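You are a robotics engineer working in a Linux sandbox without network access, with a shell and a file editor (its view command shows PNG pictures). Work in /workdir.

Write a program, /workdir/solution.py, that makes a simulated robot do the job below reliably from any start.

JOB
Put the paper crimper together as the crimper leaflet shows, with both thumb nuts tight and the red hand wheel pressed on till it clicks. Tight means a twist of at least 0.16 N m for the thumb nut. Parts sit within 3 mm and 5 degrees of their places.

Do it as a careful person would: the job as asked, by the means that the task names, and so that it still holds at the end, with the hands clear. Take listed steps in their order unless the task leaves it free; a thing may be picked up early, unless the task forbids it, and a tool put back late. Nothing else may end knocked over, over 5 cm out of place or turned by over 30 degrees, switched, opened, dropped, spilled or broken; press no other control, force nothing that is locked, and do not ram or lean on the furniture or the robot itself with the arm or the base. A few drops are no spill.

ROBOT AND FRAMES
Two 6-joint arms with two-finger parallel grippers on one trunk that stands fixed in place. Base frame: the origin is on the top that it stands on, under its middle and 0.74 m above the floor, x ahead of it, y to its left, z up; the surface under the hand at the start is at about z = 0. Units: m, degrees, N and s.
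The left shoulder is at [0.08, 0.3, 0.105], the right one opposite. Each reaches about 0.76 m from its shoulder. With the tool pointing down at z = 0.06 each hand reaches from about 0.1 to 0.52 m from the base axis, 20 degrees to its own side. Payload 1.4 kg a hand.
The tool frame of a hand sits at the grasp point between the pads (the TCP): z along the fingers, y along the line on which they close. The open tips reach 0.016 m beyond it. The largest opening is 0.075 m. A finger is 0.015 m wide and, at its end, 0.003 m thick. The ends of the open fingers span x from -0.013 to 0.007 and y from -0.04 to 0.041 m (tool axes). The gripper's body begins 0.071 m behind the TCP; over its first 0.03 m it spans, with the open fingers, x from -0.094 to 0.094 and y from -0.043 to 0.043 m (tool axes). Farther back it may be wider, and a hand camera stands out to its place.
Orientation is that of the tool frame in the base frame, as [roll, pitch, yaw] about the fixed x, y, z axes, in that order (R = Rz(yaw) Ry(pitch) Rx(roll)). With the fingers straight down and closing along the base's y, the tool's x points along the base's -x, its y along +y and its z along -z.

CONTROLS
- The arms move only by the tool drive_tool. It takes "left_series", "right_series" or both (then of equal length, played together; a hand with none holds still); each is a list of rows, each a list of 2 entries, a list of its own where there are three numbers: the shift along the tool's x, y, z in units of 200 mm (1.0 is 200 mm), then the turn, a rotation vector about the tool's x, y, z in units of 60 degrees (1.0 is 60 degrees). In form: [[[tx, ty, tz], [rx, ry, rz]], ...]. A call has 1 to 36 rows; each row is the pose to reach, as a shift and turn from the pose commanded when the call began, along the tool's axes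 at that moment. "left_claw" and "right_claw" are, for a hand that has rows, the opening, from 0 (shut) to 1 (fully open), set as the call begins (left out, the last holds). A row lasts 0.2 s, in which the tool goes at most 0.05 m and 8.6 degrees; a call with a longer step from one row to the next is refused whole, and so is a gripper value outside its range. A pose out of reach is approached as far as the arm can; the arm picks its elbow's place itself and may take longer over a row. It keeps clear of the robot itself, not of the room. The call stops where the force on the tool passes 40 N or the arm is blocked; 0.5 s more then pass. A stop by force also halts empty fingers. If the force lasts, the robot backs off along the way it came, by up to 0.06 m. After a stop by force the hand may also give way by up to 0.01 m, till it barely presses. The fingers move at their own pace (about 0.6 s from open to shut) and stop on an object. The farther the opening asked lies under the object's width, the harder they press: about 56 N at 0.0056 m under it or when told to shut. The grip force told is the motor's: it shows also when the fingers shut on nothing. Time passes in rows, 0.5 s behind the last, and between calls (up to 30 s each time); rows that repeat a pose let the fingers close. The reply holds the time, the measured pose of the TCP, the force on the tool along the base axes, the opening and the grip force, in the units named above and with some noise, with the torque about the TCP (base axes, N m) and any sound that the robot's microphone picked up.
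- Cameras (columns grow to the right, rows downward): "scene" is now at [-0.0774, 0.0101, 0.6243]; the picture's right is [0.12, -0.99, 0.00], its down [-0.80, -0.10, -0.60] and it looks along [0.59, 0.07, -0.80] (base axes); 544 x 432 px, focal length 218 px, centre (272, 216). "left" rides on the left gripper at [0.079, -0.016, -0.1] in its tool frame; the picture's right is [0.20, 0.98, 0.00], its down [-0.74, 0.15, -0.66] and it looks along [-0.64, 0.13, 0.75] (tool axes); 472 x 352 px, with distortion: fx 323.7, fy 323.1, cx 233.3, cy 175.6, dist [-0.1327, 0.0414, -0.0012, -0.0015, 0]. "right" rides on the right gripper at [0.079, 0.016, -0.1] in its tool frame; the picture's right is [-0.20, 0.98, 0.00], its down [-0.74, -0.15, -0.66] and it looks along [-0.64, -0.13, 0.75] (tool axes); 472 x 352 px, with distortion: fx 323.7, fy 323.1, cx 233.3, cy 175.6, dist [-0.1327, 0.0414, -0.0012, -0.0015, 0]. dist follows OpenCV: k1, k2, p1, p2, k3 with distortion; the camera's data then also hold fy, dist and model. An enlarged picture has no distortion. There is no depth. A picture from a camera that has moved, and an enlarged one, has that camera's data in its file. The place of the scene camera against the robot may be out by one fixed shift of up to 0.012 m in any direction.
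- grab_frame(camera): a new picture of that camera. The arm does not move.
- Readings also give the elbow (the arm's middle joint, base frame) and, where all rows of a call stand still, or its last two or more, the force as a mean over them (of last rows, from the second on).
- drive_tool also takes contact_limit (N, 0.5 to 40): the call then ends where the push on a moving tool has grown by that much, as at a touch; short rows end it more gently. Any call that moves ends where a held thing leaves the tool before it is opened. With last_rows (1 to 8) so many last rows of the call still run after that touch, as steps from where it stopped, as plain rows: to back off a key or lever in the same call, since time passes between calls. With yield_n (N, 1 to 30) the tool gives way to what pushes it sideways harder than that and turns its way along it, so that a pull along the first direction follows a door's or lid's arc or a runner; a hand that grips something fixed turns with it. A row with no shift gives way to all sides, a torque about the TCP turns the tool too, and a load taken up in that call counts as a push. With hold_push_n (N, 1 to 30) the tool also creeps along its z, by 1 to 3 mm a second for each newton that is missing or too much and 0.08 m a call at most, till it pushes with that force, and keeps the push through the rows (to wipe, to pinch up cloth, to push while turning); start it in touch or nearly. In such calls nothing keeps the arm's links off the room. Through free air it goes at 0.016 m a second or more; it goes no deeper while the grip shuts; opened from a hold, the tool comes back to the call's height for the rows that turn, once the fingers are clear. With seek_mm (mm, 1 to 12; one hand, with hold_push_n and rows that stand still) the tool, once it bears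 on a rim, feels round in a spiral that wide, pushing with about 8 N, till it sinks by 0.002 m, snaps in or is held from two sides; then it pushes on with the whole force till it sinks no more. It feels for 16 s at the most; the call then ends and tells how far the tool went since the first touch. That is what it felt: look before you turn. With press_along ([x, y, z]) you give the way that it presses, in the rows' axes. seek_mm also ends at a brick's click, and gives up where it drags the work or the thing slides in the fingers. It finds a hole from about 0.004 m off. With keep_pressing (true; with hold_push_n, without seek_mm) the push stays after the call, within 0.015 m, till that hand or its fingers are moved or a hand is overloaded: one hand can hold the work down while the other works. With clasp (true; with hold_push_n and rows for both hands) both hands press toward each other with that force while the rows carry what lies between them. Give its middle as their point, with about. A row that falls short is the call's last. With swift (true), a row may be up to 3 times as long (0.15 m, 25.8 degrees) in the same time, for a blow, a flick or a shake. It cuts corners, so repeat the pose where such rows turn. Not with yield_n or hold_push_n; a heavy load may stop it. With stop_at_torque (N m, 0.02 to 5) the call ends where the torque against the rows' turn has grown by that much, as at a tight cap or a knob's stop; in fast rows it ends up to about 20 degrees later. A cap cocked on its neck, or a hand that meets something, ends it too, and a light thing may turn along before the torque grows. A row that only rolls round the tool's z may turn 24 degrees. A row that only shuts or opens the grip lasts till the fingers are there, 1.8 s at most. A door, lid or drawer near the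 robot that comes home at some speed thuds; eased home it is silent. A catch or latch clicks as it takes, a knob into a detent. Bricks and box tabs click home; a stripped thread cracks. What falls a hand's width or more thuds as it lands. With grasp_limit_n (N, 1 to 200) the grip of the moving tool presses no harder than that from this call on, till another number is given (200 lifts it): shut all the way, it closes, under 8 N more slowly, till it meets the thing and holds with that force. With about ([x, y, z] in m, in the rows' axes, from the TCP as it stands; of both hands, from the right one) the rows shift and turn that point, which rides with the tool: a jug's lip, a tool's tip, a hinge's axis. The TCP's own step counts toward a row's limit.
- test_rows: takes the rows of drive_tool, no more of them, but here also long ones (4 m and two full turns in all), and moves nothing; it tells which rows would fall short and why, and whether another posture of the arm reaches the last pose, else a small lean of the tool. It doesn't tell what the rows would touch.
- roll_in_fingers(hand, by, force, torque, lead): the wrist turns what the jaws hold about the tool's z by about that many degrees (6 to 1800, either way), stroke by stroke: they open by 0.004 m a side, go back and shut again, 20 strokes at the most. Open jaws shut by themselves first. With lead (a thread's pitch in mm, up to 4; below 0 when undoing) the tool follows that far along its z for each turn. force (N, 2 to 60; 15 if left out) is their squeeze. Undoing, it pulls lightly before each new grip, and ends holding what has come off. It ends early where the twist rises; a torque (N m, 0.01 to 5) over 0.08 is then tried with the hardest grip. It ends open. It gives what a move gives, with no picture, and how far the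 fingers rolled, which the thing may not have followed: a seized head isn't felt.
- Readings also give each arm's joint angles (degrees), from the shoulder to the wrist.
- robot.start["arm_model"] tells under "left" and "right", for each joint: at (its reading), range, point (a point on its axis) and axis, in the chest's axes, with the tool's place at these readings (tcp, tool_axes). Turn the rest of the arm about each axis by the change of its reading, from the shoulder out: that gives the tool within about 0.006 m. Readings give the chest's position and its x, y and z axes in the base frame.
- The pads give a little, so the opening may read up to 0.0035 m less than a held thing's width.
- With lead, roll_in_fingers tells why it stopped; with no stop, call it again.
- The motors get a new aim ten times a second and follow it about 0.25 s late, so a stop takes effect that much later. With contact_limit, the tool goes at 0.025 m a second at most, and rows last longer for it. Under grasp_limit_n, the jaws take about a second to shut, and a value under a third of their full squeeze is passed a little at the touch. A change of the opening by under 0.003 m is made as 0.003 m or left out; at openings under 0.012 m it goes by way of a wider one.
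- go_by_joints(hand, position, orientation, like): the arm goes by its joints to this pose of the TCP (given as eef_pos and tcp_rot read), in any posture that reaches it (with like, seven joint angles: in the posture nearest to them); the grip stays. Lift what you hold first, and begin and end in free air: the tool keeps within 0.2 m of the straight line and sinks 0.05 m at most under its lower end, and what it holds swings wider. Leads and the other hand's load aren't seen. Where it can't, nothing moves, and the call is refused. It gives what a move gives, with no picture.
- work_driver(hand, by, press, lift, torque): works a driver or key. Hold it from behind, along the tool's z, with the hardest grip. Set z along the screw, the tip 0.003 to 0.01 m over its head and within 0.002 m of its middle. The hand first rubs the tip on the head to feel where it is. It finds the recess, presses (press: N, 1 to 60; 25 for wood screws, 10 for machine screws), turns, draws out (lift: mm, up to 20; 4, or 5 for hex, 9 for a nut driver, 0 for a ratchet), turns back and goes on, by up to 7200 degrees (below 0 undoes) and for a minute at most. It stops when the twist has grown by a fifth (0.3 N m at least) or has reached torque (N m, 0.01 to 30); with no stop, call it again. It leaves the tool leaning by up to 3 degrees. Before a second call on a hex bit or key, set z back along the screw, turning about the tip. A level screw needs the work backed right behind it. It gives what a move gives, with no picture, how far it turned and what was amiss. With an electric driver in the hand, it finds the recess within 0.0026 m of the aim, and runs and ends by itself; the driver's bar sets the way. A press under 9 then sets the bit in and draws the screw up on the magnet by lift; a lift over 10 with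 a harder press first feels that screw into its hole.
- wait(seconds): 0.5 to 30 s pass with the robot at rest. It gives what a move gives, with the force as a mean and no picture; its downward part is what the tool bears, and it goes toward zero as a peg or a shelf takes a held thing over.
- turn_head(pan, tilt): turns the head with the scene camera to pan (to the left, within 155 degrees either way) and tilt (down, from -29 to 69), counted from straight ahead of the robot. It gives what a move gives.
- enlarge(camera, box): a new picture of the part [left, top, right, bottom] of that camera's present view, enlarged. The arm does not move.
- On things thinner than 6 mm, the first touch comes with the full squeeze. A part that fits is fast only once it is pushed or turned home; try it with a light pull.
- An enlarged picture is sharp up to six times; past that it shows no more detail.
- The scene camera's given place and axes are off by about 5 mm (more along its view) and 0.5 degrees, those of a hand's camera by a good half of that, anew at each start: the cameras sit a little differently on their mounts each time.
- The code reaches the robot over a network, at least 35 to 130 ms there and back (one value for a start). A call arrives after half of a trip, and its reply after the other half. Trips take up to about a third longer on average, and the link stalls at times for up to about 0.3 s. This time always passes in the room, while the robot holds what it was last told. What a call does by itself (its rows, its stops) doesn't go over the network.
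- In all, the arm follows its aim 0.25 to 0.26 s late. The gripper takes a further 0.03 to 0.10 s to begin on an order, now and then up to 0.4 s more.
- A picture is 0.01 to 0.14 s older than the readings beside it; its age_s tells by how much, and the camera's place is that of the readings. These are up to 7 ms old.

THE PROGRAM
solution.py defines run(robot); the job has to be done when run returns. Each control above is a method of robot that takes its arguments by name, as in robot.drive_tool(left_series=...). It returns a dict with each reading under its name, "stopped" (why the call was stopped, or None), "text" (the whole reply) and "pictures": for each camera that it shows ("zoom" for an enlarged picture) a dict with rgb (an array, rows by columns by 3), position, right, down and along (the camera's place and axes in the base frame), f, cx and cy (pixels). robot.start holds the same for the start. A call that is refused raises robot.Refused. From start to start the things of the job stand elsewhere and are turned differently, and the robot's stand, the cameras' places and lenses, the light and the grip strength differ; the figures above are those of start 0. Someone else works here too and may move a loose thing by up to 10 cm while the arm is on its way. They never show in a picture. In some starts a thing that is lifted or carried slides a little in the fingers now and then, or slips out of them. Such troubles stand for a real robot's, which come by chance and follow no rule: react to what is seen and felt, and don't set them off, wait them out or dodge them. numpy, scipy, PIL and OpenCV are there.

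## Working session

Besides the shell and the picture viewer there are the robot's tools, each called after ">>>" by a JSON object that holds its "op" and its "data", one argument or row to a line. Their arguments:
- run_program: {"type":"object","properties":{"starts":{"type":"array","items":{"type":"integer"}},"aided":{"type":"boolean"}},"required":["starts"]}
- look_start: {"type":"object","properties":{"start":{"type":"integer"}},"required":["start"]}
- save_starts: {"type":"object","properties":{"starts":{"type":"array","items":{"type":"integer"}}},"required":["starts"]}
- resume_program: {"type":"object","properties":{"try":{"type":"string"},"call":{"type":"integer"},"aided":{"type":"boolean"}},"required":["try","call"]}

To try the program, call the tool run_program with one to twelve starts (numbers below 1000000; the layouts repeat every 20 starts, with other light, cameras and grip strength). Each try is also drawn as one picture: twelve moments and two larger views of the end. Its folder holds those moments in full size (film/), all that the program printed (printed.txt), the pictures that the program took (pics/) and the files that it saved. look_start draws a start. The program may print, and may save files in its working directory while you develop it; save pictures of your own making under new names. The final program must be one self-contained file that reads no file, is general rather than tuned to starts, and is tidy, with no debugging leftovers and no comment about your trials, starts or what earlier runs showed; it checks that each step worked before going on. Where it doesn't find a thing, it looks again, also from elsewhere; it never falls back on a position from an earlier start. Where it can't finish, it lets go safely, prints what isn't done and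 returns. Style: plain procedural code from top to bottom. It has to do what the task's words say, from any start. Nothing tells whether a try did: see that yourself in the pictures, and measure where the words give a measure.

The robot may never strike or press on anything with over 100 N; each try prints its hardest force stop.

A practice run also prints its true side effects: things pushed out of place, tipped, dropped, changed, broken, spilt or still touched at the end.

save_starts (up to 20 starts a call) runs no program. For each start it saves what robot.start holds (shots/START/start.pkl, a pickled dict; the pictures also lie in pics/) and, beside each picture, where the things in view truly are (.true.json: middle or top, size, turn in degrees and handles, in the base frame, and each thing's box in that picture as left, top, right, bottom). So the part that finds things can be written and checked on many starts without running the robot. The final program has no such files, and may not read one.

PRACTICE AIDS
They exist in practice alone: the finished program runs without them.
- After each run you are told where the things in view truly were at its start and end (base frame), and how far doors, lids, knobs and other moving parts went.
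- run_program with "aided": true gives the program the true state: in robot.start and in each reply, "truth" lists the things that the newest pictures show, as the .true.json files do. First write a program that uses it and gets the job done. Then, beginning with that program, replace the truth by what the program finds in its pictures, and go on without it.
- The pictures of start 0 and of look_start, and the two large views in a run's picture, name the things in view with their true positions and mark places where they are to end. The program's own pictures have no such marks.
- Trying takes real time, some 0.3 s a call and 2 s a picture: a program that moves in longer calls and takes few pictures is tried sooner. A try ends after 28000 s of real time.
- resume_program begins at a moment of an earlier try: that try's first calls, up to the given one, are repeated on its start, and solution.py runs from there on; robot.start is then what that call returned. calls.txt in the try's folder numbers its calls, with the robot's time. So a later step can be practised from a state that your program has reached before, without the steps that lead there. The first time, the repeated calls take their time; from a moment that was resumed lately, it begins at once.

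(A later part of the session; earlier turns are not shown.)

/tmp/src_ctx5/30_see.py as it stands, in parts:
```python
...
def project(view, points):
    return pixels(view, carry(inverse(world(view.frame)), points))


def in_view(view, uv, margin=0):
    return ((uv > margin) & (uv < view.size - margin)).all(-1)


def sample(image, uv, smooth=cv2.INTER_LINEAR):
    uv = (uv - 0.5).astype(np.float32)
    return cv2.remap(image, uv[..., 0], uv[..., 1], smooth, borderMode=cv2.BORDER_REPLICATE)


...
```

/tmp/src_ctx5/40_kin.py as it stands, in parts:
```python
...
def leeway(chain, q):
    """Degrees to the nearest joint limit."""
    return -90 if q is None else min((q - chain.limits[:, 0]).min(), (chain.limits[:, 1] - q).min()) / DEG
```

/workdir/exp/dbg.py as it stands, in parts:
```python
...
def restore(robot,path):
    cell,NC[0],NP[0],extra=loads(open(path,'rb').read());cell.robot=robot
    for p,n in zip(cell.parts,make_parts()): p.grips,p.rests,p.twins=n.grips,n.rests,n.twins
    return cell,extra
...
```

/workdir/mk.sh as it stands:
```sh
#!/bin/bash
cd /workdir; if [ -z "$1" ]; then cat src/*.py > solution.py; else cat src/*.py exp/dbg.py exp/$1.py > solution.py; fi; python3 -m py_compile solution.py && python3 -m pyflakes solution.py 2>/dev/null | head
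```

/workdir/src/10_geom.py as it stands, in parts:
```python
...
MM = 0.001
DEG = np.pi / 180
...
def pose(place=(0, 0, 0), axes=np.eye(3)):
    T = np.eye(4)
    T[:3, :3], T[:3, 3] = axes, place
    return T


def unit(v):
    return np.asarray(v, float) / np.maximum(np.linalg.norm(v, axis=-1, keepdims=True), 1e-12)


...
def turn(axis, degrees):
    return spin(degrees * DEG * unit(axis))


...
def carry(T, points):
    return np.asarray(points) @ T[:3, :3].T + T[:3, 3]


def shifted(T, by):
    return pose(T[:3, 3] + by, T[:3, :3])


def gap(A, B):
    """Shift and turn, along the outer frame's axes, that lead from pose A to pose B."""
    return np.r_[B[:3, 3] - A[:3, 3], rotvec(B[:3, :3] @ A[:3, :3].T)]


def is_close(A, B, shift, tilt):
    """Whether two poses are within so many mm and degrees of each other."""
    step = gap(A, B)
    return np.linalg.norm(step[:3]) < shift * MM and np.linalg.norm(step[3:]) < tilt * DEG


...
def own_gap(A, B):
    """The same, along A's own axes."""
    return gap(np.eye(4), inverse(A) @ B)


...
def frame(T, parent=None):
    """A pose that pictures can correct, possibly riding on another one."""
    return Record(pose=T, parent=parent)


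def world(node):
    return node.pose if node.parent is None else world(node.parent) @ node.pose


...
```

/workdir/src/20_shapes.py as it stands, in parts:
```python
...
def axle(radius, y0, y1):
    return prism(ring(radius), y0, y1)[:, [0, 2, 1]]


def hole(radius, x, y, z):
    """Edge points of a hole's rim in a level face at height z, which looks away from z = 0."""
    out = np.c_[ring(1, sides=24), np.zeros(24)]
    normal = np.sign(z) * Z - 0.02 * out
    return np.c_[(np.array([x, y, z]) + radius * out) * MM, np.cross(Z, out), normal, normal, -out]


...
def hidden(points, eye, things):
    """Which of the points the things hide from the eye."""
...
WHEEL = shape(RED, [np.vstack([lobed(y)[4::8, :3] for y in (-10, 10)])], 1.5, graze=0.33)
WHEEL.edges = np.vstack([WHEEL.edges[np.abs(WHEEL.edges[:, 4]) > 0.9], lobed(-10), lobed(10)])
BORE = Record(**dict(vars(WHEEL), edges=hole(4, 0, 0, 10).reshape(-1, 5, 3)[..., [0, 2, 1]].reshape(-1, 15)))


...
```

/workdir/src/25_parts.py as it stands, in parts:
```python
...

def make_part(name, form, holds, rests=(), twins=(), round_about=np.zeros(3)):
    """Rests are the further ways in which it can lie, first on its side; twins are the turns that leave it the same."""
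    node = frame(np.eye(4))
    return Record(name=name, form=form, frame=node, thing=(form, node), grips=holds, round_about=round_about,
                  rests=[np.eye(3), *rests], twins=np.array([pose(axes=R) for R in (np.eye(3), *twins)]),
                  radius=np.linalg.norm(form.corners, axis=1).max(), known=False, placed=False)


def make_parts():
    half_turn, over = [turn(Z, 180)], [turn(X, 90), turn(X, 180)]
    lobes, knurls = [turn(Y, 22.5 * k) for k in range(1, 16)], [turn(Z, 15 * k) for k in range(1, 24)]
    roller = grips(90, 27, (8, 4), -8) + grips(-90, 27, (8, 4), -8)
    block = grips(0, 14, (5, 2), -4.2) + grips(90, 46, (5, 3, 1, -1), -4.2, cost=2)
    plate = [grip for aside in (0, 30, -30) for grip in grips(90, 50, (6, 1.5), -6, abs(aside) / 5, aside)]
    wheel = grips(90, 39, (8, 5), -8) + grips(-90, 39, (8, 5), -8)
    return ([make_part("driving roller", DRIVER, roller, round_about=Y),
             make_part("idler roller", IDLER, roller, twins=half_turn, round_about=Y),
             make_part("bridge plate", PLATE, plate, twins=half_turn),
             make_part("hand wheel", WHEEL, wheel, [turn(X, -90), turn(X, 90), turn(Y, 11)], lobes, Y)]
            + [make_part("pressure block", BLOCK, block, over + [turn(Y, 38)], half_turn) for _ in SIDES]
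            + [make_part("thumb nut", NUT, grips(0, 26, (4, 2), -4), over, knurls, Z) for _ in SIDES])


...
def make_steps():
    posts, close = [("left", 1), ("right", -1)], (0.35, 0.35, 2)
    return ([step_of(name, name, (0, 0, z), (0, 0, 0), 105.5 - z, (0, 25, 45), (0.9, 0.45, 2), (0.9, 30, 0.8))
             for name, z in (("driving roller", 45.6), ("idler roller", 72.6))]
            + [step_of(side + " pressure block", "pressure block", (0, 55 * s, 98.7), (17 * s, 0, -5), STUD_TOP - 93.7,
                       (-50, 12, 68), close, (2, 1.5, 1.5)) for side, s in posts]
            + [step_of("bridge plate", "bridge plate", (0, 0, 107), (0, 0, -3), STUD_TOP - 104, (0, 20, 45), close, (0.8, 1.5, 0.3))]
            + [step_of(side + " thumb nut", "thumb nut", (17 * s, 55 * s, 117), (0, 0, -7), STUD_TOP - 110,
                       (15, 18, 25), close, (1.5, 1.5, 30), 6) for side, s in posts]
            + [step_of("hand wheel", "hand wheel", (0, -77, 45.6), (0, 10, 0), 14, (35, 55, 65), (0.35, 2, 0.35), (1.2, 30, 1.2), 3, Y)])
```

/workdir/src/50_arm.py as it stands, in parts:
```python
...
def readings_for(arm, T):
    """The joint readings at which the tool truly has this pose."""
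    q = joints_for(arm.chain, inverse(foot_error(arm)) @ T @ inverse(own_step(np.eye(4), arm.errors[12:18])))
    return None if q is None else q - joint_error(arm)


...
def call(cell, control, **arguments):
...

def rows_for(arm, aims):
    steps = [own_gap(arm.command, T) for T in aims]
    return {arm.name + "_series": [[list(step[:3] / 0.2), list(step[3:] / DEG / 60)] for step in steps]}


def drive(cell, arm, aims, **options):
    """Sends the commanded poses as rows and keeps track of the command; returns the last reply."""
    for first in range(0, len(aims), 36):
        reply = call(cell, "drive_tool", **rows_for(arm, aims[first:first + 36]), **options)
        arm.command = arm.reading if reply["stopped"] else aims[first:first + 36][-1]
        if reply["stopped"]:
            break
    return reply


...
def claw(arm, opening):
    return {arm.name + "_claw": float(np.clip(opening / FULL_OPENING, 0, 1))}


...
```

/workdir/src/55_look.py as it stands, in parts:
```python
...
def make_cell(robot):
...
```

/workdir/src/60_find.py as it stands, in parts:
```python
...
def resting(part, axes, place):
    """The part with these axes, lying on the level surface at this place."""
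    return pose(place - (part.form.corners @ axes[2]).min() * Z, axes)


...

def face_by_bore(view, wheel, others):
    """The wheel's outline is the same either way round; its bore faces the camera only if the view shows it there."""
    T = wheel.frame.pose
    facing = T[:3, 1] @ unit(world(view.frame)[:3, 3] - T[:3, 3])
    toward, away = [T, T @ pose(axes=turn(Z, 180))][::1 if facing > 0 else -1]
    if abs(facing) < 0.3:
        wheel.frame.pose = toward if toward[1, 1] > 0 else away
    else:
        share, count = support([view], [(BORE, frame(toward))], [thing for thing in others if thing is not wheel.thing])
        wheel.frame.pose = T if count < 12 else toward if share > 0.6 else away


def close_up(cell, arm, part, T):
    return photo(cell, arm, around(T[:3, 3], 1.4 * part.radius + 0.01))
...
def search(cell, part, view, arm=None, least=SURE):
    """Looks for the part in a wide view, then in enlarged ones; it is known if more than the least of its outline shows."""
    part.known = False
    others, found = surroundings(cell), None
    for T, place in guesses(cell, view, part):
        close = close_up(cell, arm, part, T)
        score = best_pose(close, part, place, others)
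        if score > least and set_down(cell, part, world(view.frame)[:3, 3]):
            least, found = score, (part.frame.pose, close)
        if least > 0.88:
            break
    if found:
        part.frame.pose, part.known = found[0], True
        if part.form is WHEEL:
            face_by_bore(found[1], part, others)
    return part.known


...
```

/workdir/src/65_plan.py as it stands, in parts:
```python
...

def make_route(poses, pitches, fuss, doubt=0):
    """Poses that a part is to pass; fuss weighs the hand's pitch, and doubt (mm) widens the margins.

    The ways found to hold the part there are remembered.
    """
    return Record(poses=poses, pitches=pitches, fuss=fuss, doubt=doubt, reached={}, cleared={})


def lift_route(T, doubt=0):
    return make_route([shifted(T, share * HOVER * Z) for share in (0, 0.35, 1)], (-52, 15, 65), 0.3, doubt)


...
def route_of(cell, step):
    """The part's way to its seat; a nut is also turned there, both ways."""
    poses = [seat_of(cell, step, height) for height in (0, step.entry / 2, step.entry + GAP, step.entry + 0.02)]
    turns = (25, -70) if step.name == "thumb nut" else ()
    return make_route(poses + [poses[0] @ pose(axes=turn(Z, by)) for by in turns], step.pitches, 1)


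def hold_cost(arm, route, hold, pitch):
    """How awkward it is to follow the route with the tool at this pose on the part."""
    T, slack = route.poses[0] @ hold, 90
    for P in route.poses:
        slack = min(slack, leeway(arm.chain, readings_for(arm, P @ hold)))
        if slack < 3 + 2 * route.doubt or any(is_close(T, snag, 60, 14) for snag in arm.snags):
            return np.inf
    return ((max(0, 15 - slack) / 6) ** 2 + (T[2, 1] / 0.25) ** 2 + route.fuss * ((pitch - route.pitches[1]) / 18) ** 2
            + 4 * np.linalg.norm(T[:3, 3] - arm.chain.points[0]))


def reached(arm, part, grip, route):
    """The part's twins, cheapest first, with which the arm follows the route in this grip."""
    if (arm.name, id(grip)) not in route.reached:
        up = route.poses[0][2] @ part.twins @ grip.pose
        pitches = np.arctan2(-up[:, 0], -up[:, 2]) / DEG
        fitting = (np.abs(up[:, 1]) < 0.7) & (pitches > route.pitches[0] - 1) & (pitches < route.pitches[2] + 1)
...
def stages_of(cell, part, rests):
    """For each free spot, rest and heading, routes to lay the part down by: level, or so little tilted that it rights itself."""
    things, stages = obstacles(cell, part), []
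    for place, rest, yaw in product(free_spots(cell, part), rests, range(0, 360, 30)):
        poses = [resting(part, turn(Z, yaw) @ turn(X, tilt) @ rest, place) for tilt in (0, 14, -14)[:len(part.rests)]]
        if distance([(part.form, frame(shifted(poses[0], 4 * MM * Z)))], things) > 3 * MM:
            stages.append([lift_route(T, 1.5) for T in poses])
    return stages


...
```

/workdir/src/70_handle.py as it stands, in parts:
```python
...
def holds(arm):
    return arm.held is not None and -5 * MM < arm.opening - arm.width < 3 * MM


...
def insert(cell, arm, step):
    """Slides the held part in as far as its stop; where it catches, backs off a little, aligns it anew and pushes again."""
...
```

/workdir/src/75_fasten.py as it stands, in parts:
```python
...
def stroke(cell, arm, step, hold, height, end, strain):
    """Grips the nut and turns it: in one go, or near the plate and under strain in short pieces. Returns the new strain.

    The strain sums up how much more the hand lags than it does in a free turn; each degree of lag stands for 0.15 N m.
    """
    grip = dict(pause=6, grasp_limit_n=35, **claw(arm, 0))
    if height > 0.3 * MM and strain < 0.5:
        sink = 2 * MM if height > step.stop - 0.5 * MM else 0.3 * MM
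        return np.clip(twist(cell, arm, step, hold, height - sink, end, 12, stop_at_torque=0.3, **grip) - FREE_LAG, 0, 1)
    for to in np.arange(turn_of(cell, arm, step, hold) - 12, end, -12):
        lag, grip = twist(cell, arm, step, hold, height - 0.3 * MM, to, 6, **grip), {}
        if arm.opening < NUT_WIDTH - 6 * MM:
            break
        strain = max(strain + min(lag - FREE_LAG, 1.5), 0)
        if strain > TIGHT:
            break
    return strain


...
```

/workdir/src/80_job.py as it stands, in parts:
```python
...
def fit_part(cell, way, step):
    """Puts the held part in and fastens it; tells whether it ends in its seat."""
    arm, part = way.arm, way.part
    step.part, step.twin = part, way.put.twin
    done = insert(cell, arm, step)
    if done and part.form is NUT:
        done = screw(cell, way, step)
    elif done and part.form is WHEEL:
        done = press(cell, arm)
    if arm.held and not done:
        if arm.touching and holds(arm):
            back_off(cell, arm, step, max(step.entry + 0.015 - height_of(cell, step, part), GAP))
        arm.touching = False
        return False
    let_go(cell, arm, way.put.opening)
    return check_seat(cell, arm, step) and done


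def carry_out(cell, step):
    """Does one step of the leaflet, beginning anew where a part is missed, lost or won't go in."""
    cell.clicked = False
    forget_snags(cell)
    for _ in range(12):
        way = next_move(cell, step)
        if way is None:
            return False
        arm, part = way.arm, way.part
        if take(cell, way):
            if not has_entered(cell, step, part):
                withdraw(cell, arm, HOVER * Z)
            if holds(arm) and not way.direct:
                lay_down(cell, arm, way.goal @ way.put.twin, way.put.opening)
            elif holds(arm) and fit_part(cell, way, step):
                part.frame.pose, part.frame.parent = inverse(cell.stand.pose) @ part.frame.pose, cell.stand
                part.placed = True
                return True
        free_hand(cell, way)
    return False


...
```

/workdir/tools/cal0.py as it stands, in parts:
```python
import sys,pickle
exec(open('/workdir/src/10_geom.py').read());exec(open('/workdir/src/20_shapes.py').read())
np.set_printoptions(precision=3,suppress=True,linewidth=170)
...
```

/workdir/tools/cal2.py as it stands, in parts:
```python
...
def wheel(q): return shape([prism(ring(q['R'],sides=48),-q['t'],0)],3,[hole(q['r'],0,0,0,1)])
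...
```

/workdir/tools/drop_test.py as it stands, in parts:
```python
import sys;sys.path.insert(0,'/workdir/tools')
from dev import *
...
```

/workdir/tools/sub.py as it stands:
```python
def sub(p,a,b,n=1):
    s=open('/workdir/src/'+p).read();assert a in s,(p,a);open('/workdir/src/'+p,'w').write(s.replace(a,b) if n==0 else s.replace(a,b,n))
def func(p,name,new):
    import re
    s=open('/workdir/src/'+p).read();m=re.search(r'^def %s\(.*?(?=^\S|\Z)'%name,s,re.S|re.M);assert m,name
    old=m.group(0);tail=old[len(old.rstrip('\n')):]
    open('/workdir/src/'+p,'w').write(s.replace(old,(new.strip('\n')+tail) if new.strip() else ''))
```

```bash
cd /workdir && awk '/kept s2/,/kept s4/' runs/032_start1/log.txt | grep -vE '^   [nbt] ' | cut -c1-190 | grep -E '^ L|choose|insert|>>>|take|check' | head -64
```

```text
> choose c221 left pressure block direct left c3.4 w14 -87/15>-0/15 op 16 16 from [-82 -131 30 0 -0 93] cpu1
 L23 c226 press ok sup 0.99/174 0.99/174 0.98/193 0.95/237 dT [-1.5 -0.9 0.0 -0.1 0.2 -0.1] dP [0.3 0.4 0.5 0.2 -0.1 0.1] at [-82.6 -130.9 30.1 0.2 0.0 93.5]
 L24 c230 press ok sup 1.00/175 0.99/175 0.89/131 0.94/221 dT [0.6 0.3 0.1 0.0 -0.0 0.1] dP [-0.1 0.1 -0.0 0.1 0.1 -0.1] at [-82.6 -131.1 30.1 0.2 0.2 93.4]
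 L25 c234 press ok sup 1.00/176 0.99/176 0.92/104 0.95/202 dT [-0.0 0.2 -0.1 0.1 0.0 0.0] dP [0.0 -0.0 -0.0 0.1 0.1 -0.0] at [-82.6 -131.1 30.1 0.2 0.3 93.4]
> take c236 True cpu2
 L26 c242 press ok sup 1.00/129 0.99/132 1.00/21 0.95/278 dT [0.7 -0.4 -0.1 0.0 -0.1 0.2] dP [-0.1 0.0 -0.0 -0.1 0.1 -0.1] at [-1.5 53.4 139.2 -0.4 -0.2 -0.7]
 L27 c252 press ok sup 0.96/128 0.99/134 1.00/26 0.91/280 dT [-0.0 -0.6 -0.0 -0.1 0.0 0.0] dP [-0.1 0.0 0.0 0.1 0.1 0.0] at [0.2 54.7 126.7 0.4 0.4 -0.6]
 L28 c261 press ok sup 0.96/128 0.99/134 1.00/26 0.93/283 dT [0.0 -0.0 -0.1 -0.0 0.0 0.1] dP [-0.0 -0.0 -0.0 -0.0 0.0 0.0] at [0.1 55.2 126.7 0.5 0.4 -1.0]
 L29 c269 press ok sup 0.99/108 1.00/116 1.00/33 0.82/287 dT [-0.1 -0.1 -0.6 0.1 -0.2 -0.0] dP [0.2 -0.0 -0.1 -0.1 -0.2 0.0] at [-0.0 55.5 98.2 -0.0 -0.2 -0.0]
> insert c269 True cpu3
 L30 c274 press ok sup 0.99/153 1.00/158 1.00/10 0.83/335 dT [0.4 0.0 -0.1 -0.0 0.0 0.1] dP [0.2 0.3 -0.5 -0.0 -0.2 0.0] at [0.1 55.3 98.2 -0.0 -0.2 0.0]
> check_seat c274 True cpu0
>>> left pressure block True c274 real 107
> choose c279 right pressure block direct right c9.8 w14 47/22>-0/60 op 16 16 from [6 -115 29 -16 36 45] cpu1
 L31 c284 press ok sup 0.93/67 0.82/67 0.98/250 0.91/587 dT [-1.3 -0.3 0.6 -0.1 0.2 0.0] dP [2.8 -1.8 -1.8 -0.0 -0.0 0.1] at [8.1 -115.8 25.5 -15.7 35.9 45.4]
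 L32 c288 press ok sup 1.00/70 0.96/70 0.96/133 0.91/440 dT [-0.2 -1.0 -0.5 -0.1 0.1 -0.1] dP [0.1 -0.2 -0.4 0.6 0.8 -0.5] at [8.0 -116.1 25.1 -15.6 36.8 44.6]
 L33 c292 press ok sup 1.00/72 1.00/72 0.89/78 0.90/373 dT [0.8 -0.9 -0.6 -0.0 -0.1 -0.2] dP [-0.0 0.2 0.1 -0.3 0.6 0.3] at [7.7 -115.9 25.2 -16.0 37.3 44.9]
> take c293 True cpu2
 L34 c301 press ok sup 0.98/67 1.00/65 0.00/0 0.86/195 dT [-0.2 -1.4 1.7 0.3 0.2 -0.2] dP [-1.7 0.0 -0.1 0.1 -0.9 -0.1] at [-3.2 -56.7 136.9 -0.0 0.2 0.3]
 L35 c308 press ok sup 0.97/67 1.00/67 0.00/0 0.74/191 dT [-1.4 -0.5 1.3 0.1 0.1 0.0] dP [-0.7 0.1 0.0 -0.0 -0.2 -0.0] at [-2.3 -55.3 127.2 -0.2 -0.2 -0.5]
 L36 c315 press ok sup 0.98/58 0.99/67 0.00/0 0.70/187 dT [-1.3 0.5 0.2 0.1 0.1 0.1] dP [-0.3 0.0 -0.0 -0.0 0.0 0.0] at [-1.6 -54.6 126.7 -0.7 -0.7 -0.5]
 L37 c324 press ok sup 0.98/60 0.98/60 0.00/0 0.66/181 dT [-0.3 0.3 0.3 0.1 0.1 0.0] dP [-0.1 -0.0 0.2 -0.1 -0.5 -0.0] at [0.4 -52.9 127.4 -0.4 -1.6 -0.6]
 L38 c333 press ok sup 1.00/67 1.00/67 0.00/0 0.72/180 dT [-0.9 0.3 -0.0 -0.1 0.0 0.2] dP [-0.0 0.0 -0.0 0.0 0.0 0.0] at [-1.7 -55.9 126.0 -2.0 -1.2 0.1]
 L39 c342 press ok sup 0.93/65 1.00/66 0.00/0 0.71/182 dT [-1.1 0.5 -0.1 0.0 0.1 0.2] dP [-0.0 0.0 -0.1 -0.0 0.1 -0.0] at [-1.1 -54.6 127.7 -1.6 -1.6 -0.0]
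 L40 c351 press ok sup 0.99/66 0.99/67 0.00/0 0.75/170 dT [-0.6 -0.0 0.1 -0.0 -0.0 0.1] dP [0.1 -0.0 -0.0 -0.0 -0.0 -0.0] at [-0.7 -55.5 127.4 -2.0 -1.9 -0.3]
 L41 c360 press ok sup 0.99/57 0.96/66 0.00/0 0.71/185 dT [-0.7 0.3 0.0 0.0 0.0 0.1] dP [-0.1 -0.0 0.0 -0.0 -0.1 -0.0] at [-1.2 -54.1 127.2 -1.0 -1.9 -0.7]
 L42 c371 press ok sup 0.99/56 0.99/56 0.00/0 0.72/176 dT [-2.4 1.3 1.1 0.1 -0.0 0.4] dP [0.1 -0.0 0.0 -0.0 0.2 -0.0] at [1.1 -53.9 124.7 0.8 -1.4 -0.3]
 L43 c375 press ok sup 1.00/66 1.00/66 0.00/0 0.78/174 dT [-0.1 -0.6 -0.5 -0.1 0.0 -0.0] dP [-0.1 0.0 -0.0 0.0 -0.2 0.1] at [0.1 -56.6 124.9 0.2 -1.3 -0.3]
 L44 c384 press ok sup 0.96/61 1.00/67 0.00/0 0.72/183 dT [-0.4 0.5 0.3 0.1 -0.0 0.1] dP [-0.0 -0.0 0.0 0.0 0.0 -0.0] at [-0.9 -55.3 126.6 1.3 -1.1 -0.3]
 L45 c393 press ok sup 0.98/58 0.99/58 0.00/0 0.70/190 dT [-0.5 0.2 0.1 0.1 0.0 0.1] dP [-0.0 0.0 -0.1 -0.0 0.3 -0.0] at [-0.9 -53.7 126.6 0.5 -0.8 0.9]
 L46 c397 press ok sup 0.93/67 0.99/67 0.00/0 0.74/180 dT [0.0 -0.3 0.2 -0.1 -0.0 -0.0] dP [0.1 -0.0 0.1 -0.0 -0.3 0.0] at [-0.2 -55.0 127.6 0.2 -1.4 0.7]
 L47 c403 press ok sup 0.91/57 0.93/57 0.00/0 0.72/130 dT [-2.3 1.3 0.7 0.2 -0.0 0.5] dP [0.0 -0.0 -0.1 0.0 0.2 0.0] at [1.4 -52.2 115.1 1.1 -0.9 0.1]
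 L48 c407 press ok sup 0.95/56 0.95/56 0.00/0 0.73/151 dT [-2.5 0.2 0.9 0.2 -0.0 0.6] dP [0.1 -0.0 0.1 -0.0 -0.2 0.0] at [-1.1 -52.5 119.0 1.6 -1.3 0.7]
 L49 c412 press ok sup 0.94/67 0.96/67 0.00/0 0.79/146 dT [0.8 -1.0 -0.3 -0.2 -0.2 -0.3] dP [0.1 0.0 -0.0 0.0 0.2 -0.0] at [0.9 -55.9 119.6 0.1 -1.6 0.5]
 L50 c417 press ok sup 0.87/66 0.96/66 0.00/0 0.81/150 dT [1.3 -0.2 -0.3 0.1 -0.0 -0.3] dP [-0.2 0.0 0.0 0.0 -0.1 -0.0] at [1.4 -55.4 118.5 0.1 -1.5 0.7]
 L51 c424 press ok sup 0.92/57 0.92/57 0.00/0 0.78/133 dT [-1.2 1.1 1.1 0.1 -0.3 0.5] dP [0.0 -0.0 -0.0 -0.0 0.0 0.0] at [1.9 -52.2 114.2 0.8 -1.4 0.4]
 L52 c428 press ok sup 0.95/55 0.96/55 0.00/0 0.77/142 dT [-0.6 0.2 0.6 0.2 0.0 0.2] dP [0.0 -0.0 -0.0 0.0 0.1 -0.0] at [0.6 -53.3 116.5 0.6 -1.1 0.6]
 L53 c433 press ok sup 0.94/55 0.96/55 0.00/0 0.74/142 dT [-0.4 0.3 1.7 0.4 -0.1 -0.0] dP [-0.0 0.0 0.0 -0.0 -0.1 -0.0] at [0.2 -53.9 119.9 1.3 -1.4 0.4]
 L54 c438 press ok sup 0.94/55 0.97/67 0.00/0 0.77/143 dT [-0.1 -0.2 0.3 0.0 -0.0 0.0] dP [0.0 -0.0 0.0 0.0 -0.1 -0.0] at [0.2 -54.8 117.5 0.7 -1.3 0.4]
 L55 c443 press ok sup 0.87/58 0.92/58 0.00/0 0.80/137 dT [-0.2 0.7 0.8 0.2 -0.3 0.3] dP [0.0 0.0 -0.0 -0.0 0.1 0.0] at [3.4 -51.6 114.3 1.2 -1.5 0.1]
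 L56 c447 press ok sup 0.92/56 0.96/56 0.00/0 0.77/140 dT [-0.3 0.2 0.7 0.3 -0.2 0.1] dP [-0.0 -0.0 0.1 -0.0 -0.2 -0.0] at [2.4 -52.9 115.8 1.3 -1.8 0.1]
 L57 c452 press ok sup 0.92/58 0.97/67 0.00/0 0.77/135 dT [0.8 -0.3 3.4 0.5 -0.2 -0.3] dP [-0.1 0.0 -0.1 0.1 0.3 0.0] at [0.6 -55.1 121.6 1.4 -1.0 0.8]
 L58 c457 press ok sup 0.89/66 0.96/66 0.00/0 0.78/151 dT [0.7 -0.3 0.8 0.1 -0.0 -0.2] dP [0.0 0.0 -0.0 -0.0 -0.1 0.0] at [1.6 -55.4 119.2 0.4 -0.8 1.1]
 L59 c464 press ok sup 0.90/57 0.90/57 0.00/0 0.82/132 dT [-2.1 3.3 0.7 0.1 -0.3 0.6] dP [0.1 -0.0 0.0 -0.0 -0.1 -0.0] at [4.1 -52.7 114.3 0.9 -2.2 -0.5]
 L60 c468 press ok sup 0.95/55 0.97/55 0.00/0 0.75/147 dT [-1.3 0.2 0.8 0.2 0.0 0.3] dP [-0.0 0.0 -0.0 0.0 0.1 0.0] at [2.1 -53.7 117.0 1.0 -2.0 -0.3]
 L61 c473 press ok sup 0.95/55 0.97/55 0.00/0 0.75/149 dT [-0.9 0.2 1.5 0.4 -0.1 -0.1] dP [-0.0 0.0 -0.0 -0.0 0.0 -0.0] at [-0.6 -53.8 120.9 1.8 -1.7 -0.0]
 L62 c478 press ok sup 0.96/67 0.97/67 0.00/0 0.79/140 dT [0.8 -0.8 1.6 0.1 -0.2 -0.3] dP [0.1 -0.0 0.0 0.0 -0.0 0.0] at [0.5 -56.0 121.3 0.5 -1.8 0.4]
 L63 c485 press ok sup 0.90/56 0.93/56 0.00/0 0.79/138 dT [-0.8 0.5 0.1 0.2 -0.1 0.3] dP [-0.0 -0.0 0.0 -0.0 0.0 -0.0] at [2.0 -52.8 114.4 0.9 -1.6 0.1]
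 L64 c489 press ok sup 0.94/55 0.96/56 0.00/0 0.75/142 dT [-0.6 0.5 0.8 0.3 0.0 0.2] dP [0.0 0.0 -0.1 0.0 0.2 -0.0] at [1.5 -53.4 116.2 1.2 -1.3 0.2]
 L65 c494 press ok sup 0.95/67 0.96/67 0.00/0 0.81/134 dT [0.5 -0.9 1.7 0.1 -0.1 -0.3] dP [0.0 -0.0 0.0 0.0 -0.2 0.0] at [0.9 -56.1 119.7 0.9 -1.3 0.4]
 L66 c499 press ok sup 0.91/66 0.96/66 0.00/0 0.79/145 dT [0.7 0.2 -0.1 0.1 -0.0 -0.2] dP [-0.0 0.0 -0.0 -0.0 0.0 0.0] at [1.3 -55.8 119.2 1.1 -1.1 0.4]
> insert c501 False cpu13
 L67 c509 press ok sup 1.00/72 1.00/72 0.76/155 0.93/605 dT [-0.6 0.2 0.1 -0.1 0.1 0.0] dP [2.8 -0.2 0.1 0.1 -0.0 0.0] at [10.4 -115.4 66.3 -15.1 36.0 44.3]
 L68 c513 press ok sup 1.00/72 0.88/72 0.79/144 0.89/476 dT [-0.2 0.2 -0.6 -0.0 0.1 -0.1] dP [-0.1 -0.0 0.3 -0.0 -0.6 -0.1] at [8.0 -117.4 40.9 -15.3 35.0 45.0]
 L69 c517 press ok sup 1.00/72 1.00/72 0.79/139 0.87/426 dT [0.6 -0.2 -0.2 -0.1 -0.1 -0.0] dP [-0.4 0.0 -0.2 0.1 0.3 -0.1] at [6.3 -117.0 32.7 -16.3 35.9 44.9]
 L70 c523 press ok sup 0.95/66 0.84/66 0.98/252 0.92/559 dT [-0.1 -0.2 0.0 -0.1 0.0 -0.0] dP [0.9 0.1 -0.0 0.0 -0.4 -0.1] at [5.1 -115.4 25.3 -15.7 35.9 45.3]
> choose c527 right pressure block direct right c9.8 w14 47/22>-0/60 op 16 16 from [5 -115 25 -16 36 45] cpu1
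 L71 c532 press ok sup 0.88/66 0.84/66 0.99/260 0.91/583 dT [-0.4 0.1 -0.0 -0.1 0.1 0.0] dP [0.1 -0.0 -0.0 0.0 -0.1 0.0] at [5.3 -115.4 25.3 -15.7 35.8 45.4]
 L72 c536 press ok sup 1.00/72 0.86/72 0.97/125 0.92/448 dT [-0.0 -0.2 -0.4 -0.1 0.0 -0.0] dP [-0.5 -0.1 -0.2 0.5 0.6 -0.3] at [5.0 -115.8 25.5 -15.5 36.5 44.9]
 L73 c540 press ok sup 1.00/71 1.00/72 0.90/67 0.91/383 dT [-0.2 0.6 -0.4 0.0 0.0 0.0] dP [-0.6 -0.2 -0.2 -0.2 0.8 -0.0] at [4.6 -116.4 25.7 -16.0 37.2 44.7]
> take c542 True cpu1
 L74 c550 press ok sup 0.99/65 0.98/65 0.00/0 0.78/209 dT [1.6 0.7 -0.3 0.1 -0.1 -0.1] dP [-1.4 -0.0 -0.0 0.0 -0.7 -0.1] at [-1.5 -54.3 134.8 0.1 0.4 0.2]
 L75 c556 press ok sup 0.94/62 1.00/67 0.00/0 0.74/181 dT [1.1 -0.2 1.8 0.4 -0.1 -0.2] dP [-0.6 0.1 0.1 -0.0 -0.4 -0.0] at [0.5 -55.0 128.1 -0.4 -0.5 0.0]
 L76 c561 press ok sup 0.94/62 1.00/67 0.00/0 0.71/205 dT [-0.0 0.2 -0.6 0.0 0.2 0.0] dP [-0.3 0.0 0.0 0.0 -0.2 -0.0] at [-0.4 -54.5 127.0 -1.0 -0.2 0.7]
```

```bash
cd /workdir && cp -r src /tmp/src_ctx8 && cat > /tmp/p.py <<'E'
import sys;sys.path.insert(0,'/workdir/tools')
from sub import *
sub('20_shapes.py','BORE = Record(**dict(vars(WHEEL), edges=hole(4, 0, 0, 10).reshape(-1, 5, 3)[..., [0, 2, 1]].reshape(-1, 15)))\n','')
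func('60_find.py','face_by_bore','''
def face_by_bore(view, wheel, others):
    """The wheel's outline is the same either way round; its bore faces the camera only if a spot shows in its middle."""
    T, eye = wheel.frame.pose, world(view.frame)[:3, 3]
    facing = T[:3, 1] @ unit(eye - T[:3, 3])
    toward, away = [T, T @ pose(axes=turn(Z, 180))][::1 if facing > 0 else -1]
    circles = np.array([carry(toward, axle(radius, 10, 10)[:32]) for radius in (1.5, 3, 6, 8)])
    uv, others = project(view, circles), [thing for thing in others + view.robot if thing is not wheel.thing]
    if abs(facing) > 0.3 and in_view(view, uv).all() and not hidden(circles[2], eye, others).any():
        light = sample(view.chroma[..., 2], uv)
        contrast = np.abs(light - np.median(light[2:]))
        wheel.frame.pose = toward if contrast[:2].mean() > contrast[2:].mean() + 0.08 else away
''')
sub('60_find.py','''        if part.form is WHEEL:
            face_by_bore(found[1], part, others)''','''        if part.form is WHEEL:
            part.frame.pose = max(found[0], found[0] @ pose(axes=turn(Z, 180)), key=lambda T: T[1, 1])
            face_by_bore(found[1], part, others)''')
func('50_arm.py','rows_for','''
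def rows_for(arm, aims):
    """Rows from the present command; a turn that passes half a circle goes on the same way round."""
    rows, last = [], np.zeros(3)
    for T in aims:
        shift, tilt = own_gap(arm.command, T).reshape(2, 3)
        last = min(tilt, tilt - 2 * np.pi * unit(tilt), key=lambda vector: np.linalg.norm(vector - last))
        rows.append([list(shift / 0.2), list(last / DEG / 60)])
    return {arm.name + "_series": rows}
''')
func('50_arm.py','drive','''
def drive(cell, arm, aims, **options):
    """Sends the commanded poses as rows, in as many calls as it takes, and keeps track of the command; returns the last reply."""
    count = next((k for k, T in enumerate(aims) if k == 36 or not is_close(arm.command, T, np.inf, 172)), len(aims))
    reply = call(cell, "drive_tool", **rows_for(arm, aims[:count]), **options)
    arm.command = arm.reading if reply["stopped"] else aims[count - 1]
    return reply if reply["stopped"] or count == len(aims) else drive(cell, arm, aims[count:], **options)
''')
E
python3 /tmp/p.py && grep -n "stroke_ends c" runs/032_start*/log.txt | head
```

```text
runs/032_start1/log.txt:434:> stroke_ends c681 [np.int64(70), np.int64(-90)] cpu0
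runs/032_start1/log.txt:548:> stroke_ends c809 [np.int64(70), np.int64(-90)] cpu0
runs/032_start12/log.txt:376:> stroke_ends c620 [np.int64(70), np.int64(-90)] cpu0
runs/032_start12/log.txt:475:> stroke_ends c730 [np.int64(90), np.int64(-90)] cpu0
```

```bash
cd /workdir && cat > exp/e33.py <<'E'

def run(robot):
    cell=make_cell(robot);arm=cell.arms[0]
    T=arm.command
    # go to J6 = -100 first
    def go(aims,**k):
        try:
            r=call(cell,'drive_tool',**rows_for(arm,aims),**k);arm.command=aims[-1]
            print('ok',r['stopped'],r['left_joint angles'],gap(arm.reading,aims[-1])*U,r['time_s'])
        except robot.Refused as e: print('refused',e)
    go([shifted(T,0.02*k*Z) @ pose(axes=turn(Z,0)) for k in (1,2)])
    T=arm.command
    go([T@pose(axes=turn(Z,-8*k)) for k in range(1,14)])
    T=arm.command
    A=[T@pose(axes=turn(Z,8*k)) for k in range(1,27)]
    print(call(cell,'test_rows',**rows_for(arm,A))['text'])
    A+=[A[-1]@pose(axes=turn(X,8*k)) for k in (1,2)]
    print(np.round(np.array(rows_for(arm,A)['left_series'])[-5:,1]*60))
    print(call(cell,'test_rows',**rows_for(arm,A))['text'])
    go(A)
    go(A[:-2]) if arm.command is T else None
E
./mk.sh e33
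```

```text
(no output)
```

>>> {"op": "run_program", "data": {
  "starts": [0]
}}

```text
start 0: the program ran to its end; ended at 10 s after 5 calls; force stops 0; side effects: none; picture: runs/033_start0/film.png
truly, at the start (base frame, m): driving roller middle [0.265, 0.14, 0.024], turned 10.0 degrees; idler roller middle [0.327, 0.146, 0.024], turned -5.0 degrees; pressure block middle [0.225, -0.196, 0.023], turned -56.0 degrees; pressure block middle [0.231, -0.116, 0.023], turned 3.0 degrees; bridge plate middle [0.363, -0.236, 0.023], turned -90.0 degrees; thumb nut middle [0.446, -0.154, 0.017], turned -83.0 degrees; thumb nut middle [0.392, -0.035, 0.017], turned -144.0 degrees; hand wheel middle [0.404, 0.136, 0.03], turned -180.0 degrees; crimper project board middle [0.337, -0.05, 0.014], turned -90.0 degrees; crimper stand middle [0.305, -0.05, 0.064], turned -90.0 degrees; crimper leaflet middle [0.589, -0.053, 0.133], turned -87.0 degrees; purple scrapbook album middle [0.617, 0.525, 0.048], turned -95.0 degrees; grey scrapbook album middle [0.617, 0.525, 0.016], turned -87.0 degrees; red twine spool middle [0.677, -0.58, 0.04], turned 90.0 degrees; green twine spool middle [0.637, -0.66, 0.04], turned 90.0 degrees
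truly, at the end (base frame, m): driving roller middle [0.265, 0.14, 0.024], turned 10.0 degrees; idler roller middle [0.327, 0.146, 0.024], turned -5.0 degrees; pressure block middle [0.225, -0.196, 0.023], turned -56.0 degrees; pressure block middle [0.231, -0.116, 0.023], turned 3.0 degrees; bridge plate middle [0.363, -0.236, 0.023], turned -90.0 degrees; thumb nut middle [0.446, -0.154, 0.017], turned -83.0 degrees; thumb nut middle [0.392, -0.035, 0.017], turned -144.0 degrees; hand wheel middle [0.404, 0.136, 0.03], turned -180.0 degrees; crimper project board middle [0.337, -0.05, 0.014], turned -90.0 degrees; crimper stand middle [0.305, -0.05, 0.064], turned -90.0 degrees; crimper leaflet middle [0.589, -0.053, 0.133], turned -87.0 degrees; purple scrapbook album middle [0.617, 0.525, 0.048], turned -95.0 degrees; grey scrapbook album middle [0.617, 0.525, 0.016], turned -87.0 degrees; red twine spool middle [0.677, -0.58, 0.04], turned 90.0 degrees; green twine spool middle [0.637, -0.66, 0.04], turned 90.0 degrees
ok None [0.7, 25.0, 0.0, 68.1, 85.4, 89.1, 0.9] [-3.3   0.3  -0.4  -0.01  2.   -0.  ] 1.0
ok None [-6.3, 14.8, 0.0, 83.3, 84.0, 89.2, 95.3] [ 1.5   2.1   3.9   0.18 -1.49  2.73] 4.1
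every row is in reach
[[ -0.  -0. 192.]
 [  0.  -0. 200.]
 [ -0.  -0. 208.]
 [ -4.  15. 207.]
 [ -7.  29. 206.]]
left hand would fall short: row 27, 28 (row 27: joint 4 at its end (1 is at the shoulder); short by 0.001 m and 4.0 degrees; no clear posture reaches the last pose from here; it does with the tool turned by [7.0, -13.0, -3.0] degrees about the base axes)
ok None [7.8, 16.1, 0.0, 80.3, 86.3, 89.1, -94.4] [ 0.4  -3.1  -0.9   3.14 13.2  -1.93] 10.2
```

```bash
cd /workdir && cat > /tmp/p.py <<'E'
import sys;sys.path.insert(0,'/workdir/tools')
from sub import *
func('50_arm.py','drive','''
def drive(cell, arm, aims, **options):
    """Sends the commanded poses as rows and keeps track of the command; returns the last reply."""
    for first in range(0, len(aims), 36):
        reply = call(cell, "drive_tool", **rows_for(arm, aims[first:first + 36]), **options)
        arm.command = arm.reading if reply["stopped"] else aims[first:first + 36][-1]
        if reply["stopped"]:
            break
    return reply
''')
sub('65_plan.py','''def make_route(poses, pitches, fuss, doubt=0):
    """Poses that a part is to pass; fuss weighs the hand's pitch, and doubt (mm) widens the margins.

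    The ways found to hold the part there are remembered.
    """
    return Record(poses=poses, pitches=pitches, fuss=fuss, doubt=doubt, reached={}, cleared={})
''','''def make_route(poses, pitches, fine, doubt=0):
    """Poses that a part is to pass; fine work needs a good view, and doubt (mm) widens the margins.

    The ways found to hold the part there are remembered.
    """
    return Record(poses=poses, pitches=pitches, fine=fine, doubt=doubt, reached={}, cleared={})
''')
sub('65_plan.py','(-52, 15, 65), 0.3, doubt)','(-52, 15, 65), False, doubt)')
sub('65_plan.py','step.pitches, 1)','step.pitches, True)')
func('65_plan.py','hold_cost','''
def hold_cost(arm, route, hold, pitch):
    """How awkward it is to follow the route with the tool at this pose on the part.

    A hand that leans far back toward the robot sees little of the stand, and hides it from the scene camera.
    """
    T, slack = route.poses[0] @ hold, 90
    if route.fine and T[0, 2] > 0.72 or any(is_close(T, snag, 60, 14) for snag in arm.snags):
        return np.inf
    for P in route.poses:
        slack = min(slack, leeway(arm.chain, readings_for(arm, P @ hold)))
        if slack < 3 + 2 * route.doubt:
            return np.inf
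    return ((max(0, 15 - slack) / 6) ** 2 + (T[2, 1] / 0.25) ** 2 + ((pitch - route.pitches[1]) / (18 if route.fine else 33)) ** 2
            + 4 * np.linalg.norm(T[:3, 3] - arm.chain.points[0]))
''')
sub('65_plan.py','''        poses = [resting(part, turn(Z, yaw) @ turn(X, tilt) @ rest, place) for tilt in (0, 14, -14)[:len(part.rests)]]
''','''        poses = [resting(part, turn(Z, yaw) @ turn(X, tilt) @ rest, place) for tilt in part.tilts]
''')
sub('25_parts.py','''def make_part(name, form, holds, rests=(), twins=(), round_about=np.zeros(3)):
    """Rests are the further ways in which it can lie, first on its side; twins are the turns that leave it the same."""
''','''def make_part(name, form, holds, rests=(), twins=(), round_about=np.zeros(3), tilts=()):
    """Rests are the further ways in which it can lie, first on its side; twins are the turns that leave it the same.

    Set down at one of the tilts, it still rights itself.
    """
''')
sub('25_parts.py','''radius=np.linalg.norm(form.corners, axis=1).max(), known=False, placed=False)''','''tilts=(0, *tilts), radius=np.linalg.norm(form.corners, axis=1).max(), known=False, placed=False)''')
sub('25_parts.py','lobes, Y)]','lobes, Y, (14, -14))]')
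sub('25_parts.py','[turn(Y, 38)], half_turn)','[turn(Y, 38)], half_turn, tilts=(7, -7))')
sub('25_parts.py','over, knurls, Z)','over, knurls, Z, (14, -14))')
sub('75_fasten.py','''    grip = dict(pause=6, grasp_limit_n=35, **claw(arm, 0))
    if height > 0.3 * MM and strain < 0.5:
''','''    free = height > 0.3 * MM and strain < 0.5
    grip = dict(pause=6, grasp_limit_n=35 if free else 200, **claw(arm, 0))
    if free:
''')
sub('80_job.py','''        if arm.touching and holds(arm):
''','''        if arm.touching and holds(arm):
            arm.snags.append(way.goal @ way.put.twin @ way.grip.pose)
''')
sub('80_job.py','for _ in range(12):','for _ in range(16):')
sub('25_parts.py','(-50, 12, 68)','(-50, 12, 64)')
E
python3 /tmp/p.py && sed -i 's/p.grips,p.rests,p.twins=n.grips,n.rests,n.twins/p.grips,p.rests,p.twins,p.tilts=n.grips,n.rests,n.twins,n.tilts/' exp/dbg.py && export OMP_NUM_THREADS=1 OPENBLAS_NUM_THREADS=1 && ls runs | grep ^010 | tr '\n' ' ' && time N=4 python3 tools/plan_test.py 1 4 6 10 12 13 14 15 16 18 | grep -E 'pressure|NONE|left p|right p'
```

```text
010_start1 010_start10 010_start12 010_start13 010_start14 010_start15 010_start16 010_start18 010_start4 010_start6   1 left pressur l c3.3 w14 -87/15>-0/15 op 16 16 t2
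  1 right pressu r c9.9 w14 47/17>30/55 op 11 16 t19 stage [-50 120 30]
  1 right pressu r c3.4 w14 30/15>-0/15 op 16 16 t0
  4 left pressur l c3.3 w14 -139/15>0/15 op 16 16 t1
  4 right pressu r c2.3 w14 -52/15>0/15 op 16 16 t0
  6 left pressur l c3.0 w14 0/15>0/15 op 16 16 t1
  6 right pressu r c13.2 w46 -163/-35>90/55 op 16 16 t0
  10 left pressur r c3.2 w14 155/-18>-0/20 op 16 16 t1
  10 right pressu r c4.0 w14 62/-3>-0/35 op 16 16 t1
  12 left pressur r c13.7 w46 -173/-35>90/55 op 16 16 t1
  12 right pressu l c20.0 w46 4/15>-0/15 op 16 16 t19 stage [-130 120 7]
  12 right pressu l c13.5 w46 180/-35>-90/55 op 16 16 t1
  13 left pressur l c2.3 w14 -109/15>0/15 op 16 16 t2
  13 right pressu l c6.8 w14 -119/18>-180/-20 op 16 16 t1
  14 left pressur r c3.8 w14 -19/25>0/25 op 16 16 t1
  14 right pressu r c12.3 w46 -15/45>120/-38 op 16 16 t18 stage [-130 -160 21]
  14 right pressu r c2.5 w14 30/15>0/15 op 16 16 t0
  15 left pressur r c3.8 w14 -66/25>-0/25 op 16 16 t1
  15 right pressu r c13.3 w46 30/45>180/-45 op 16 16 t16 stage [-50 120 30]
  15 right pressu r c3.3 w14 90/15>-0/15 op 16 16 t0
  16 left pressur l c3.0 w14 -128/15>-0/15 op 16 16 t1
  16 right pressu r c3.7 w14 -42/-13>-0/25 op 16 16 t0
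  18 left pressur l c3.1 w14 0/15>0/15 op 16 16 t1
  18 right pressu r c2.7 w14 0/20>0/20 op 16 16 t0
real	2m10.685s
user	4m13.898s
sys	0m0.913s
```

```bash
cd /workdir && ./mk.sh e0
```

```text
(no output)
```

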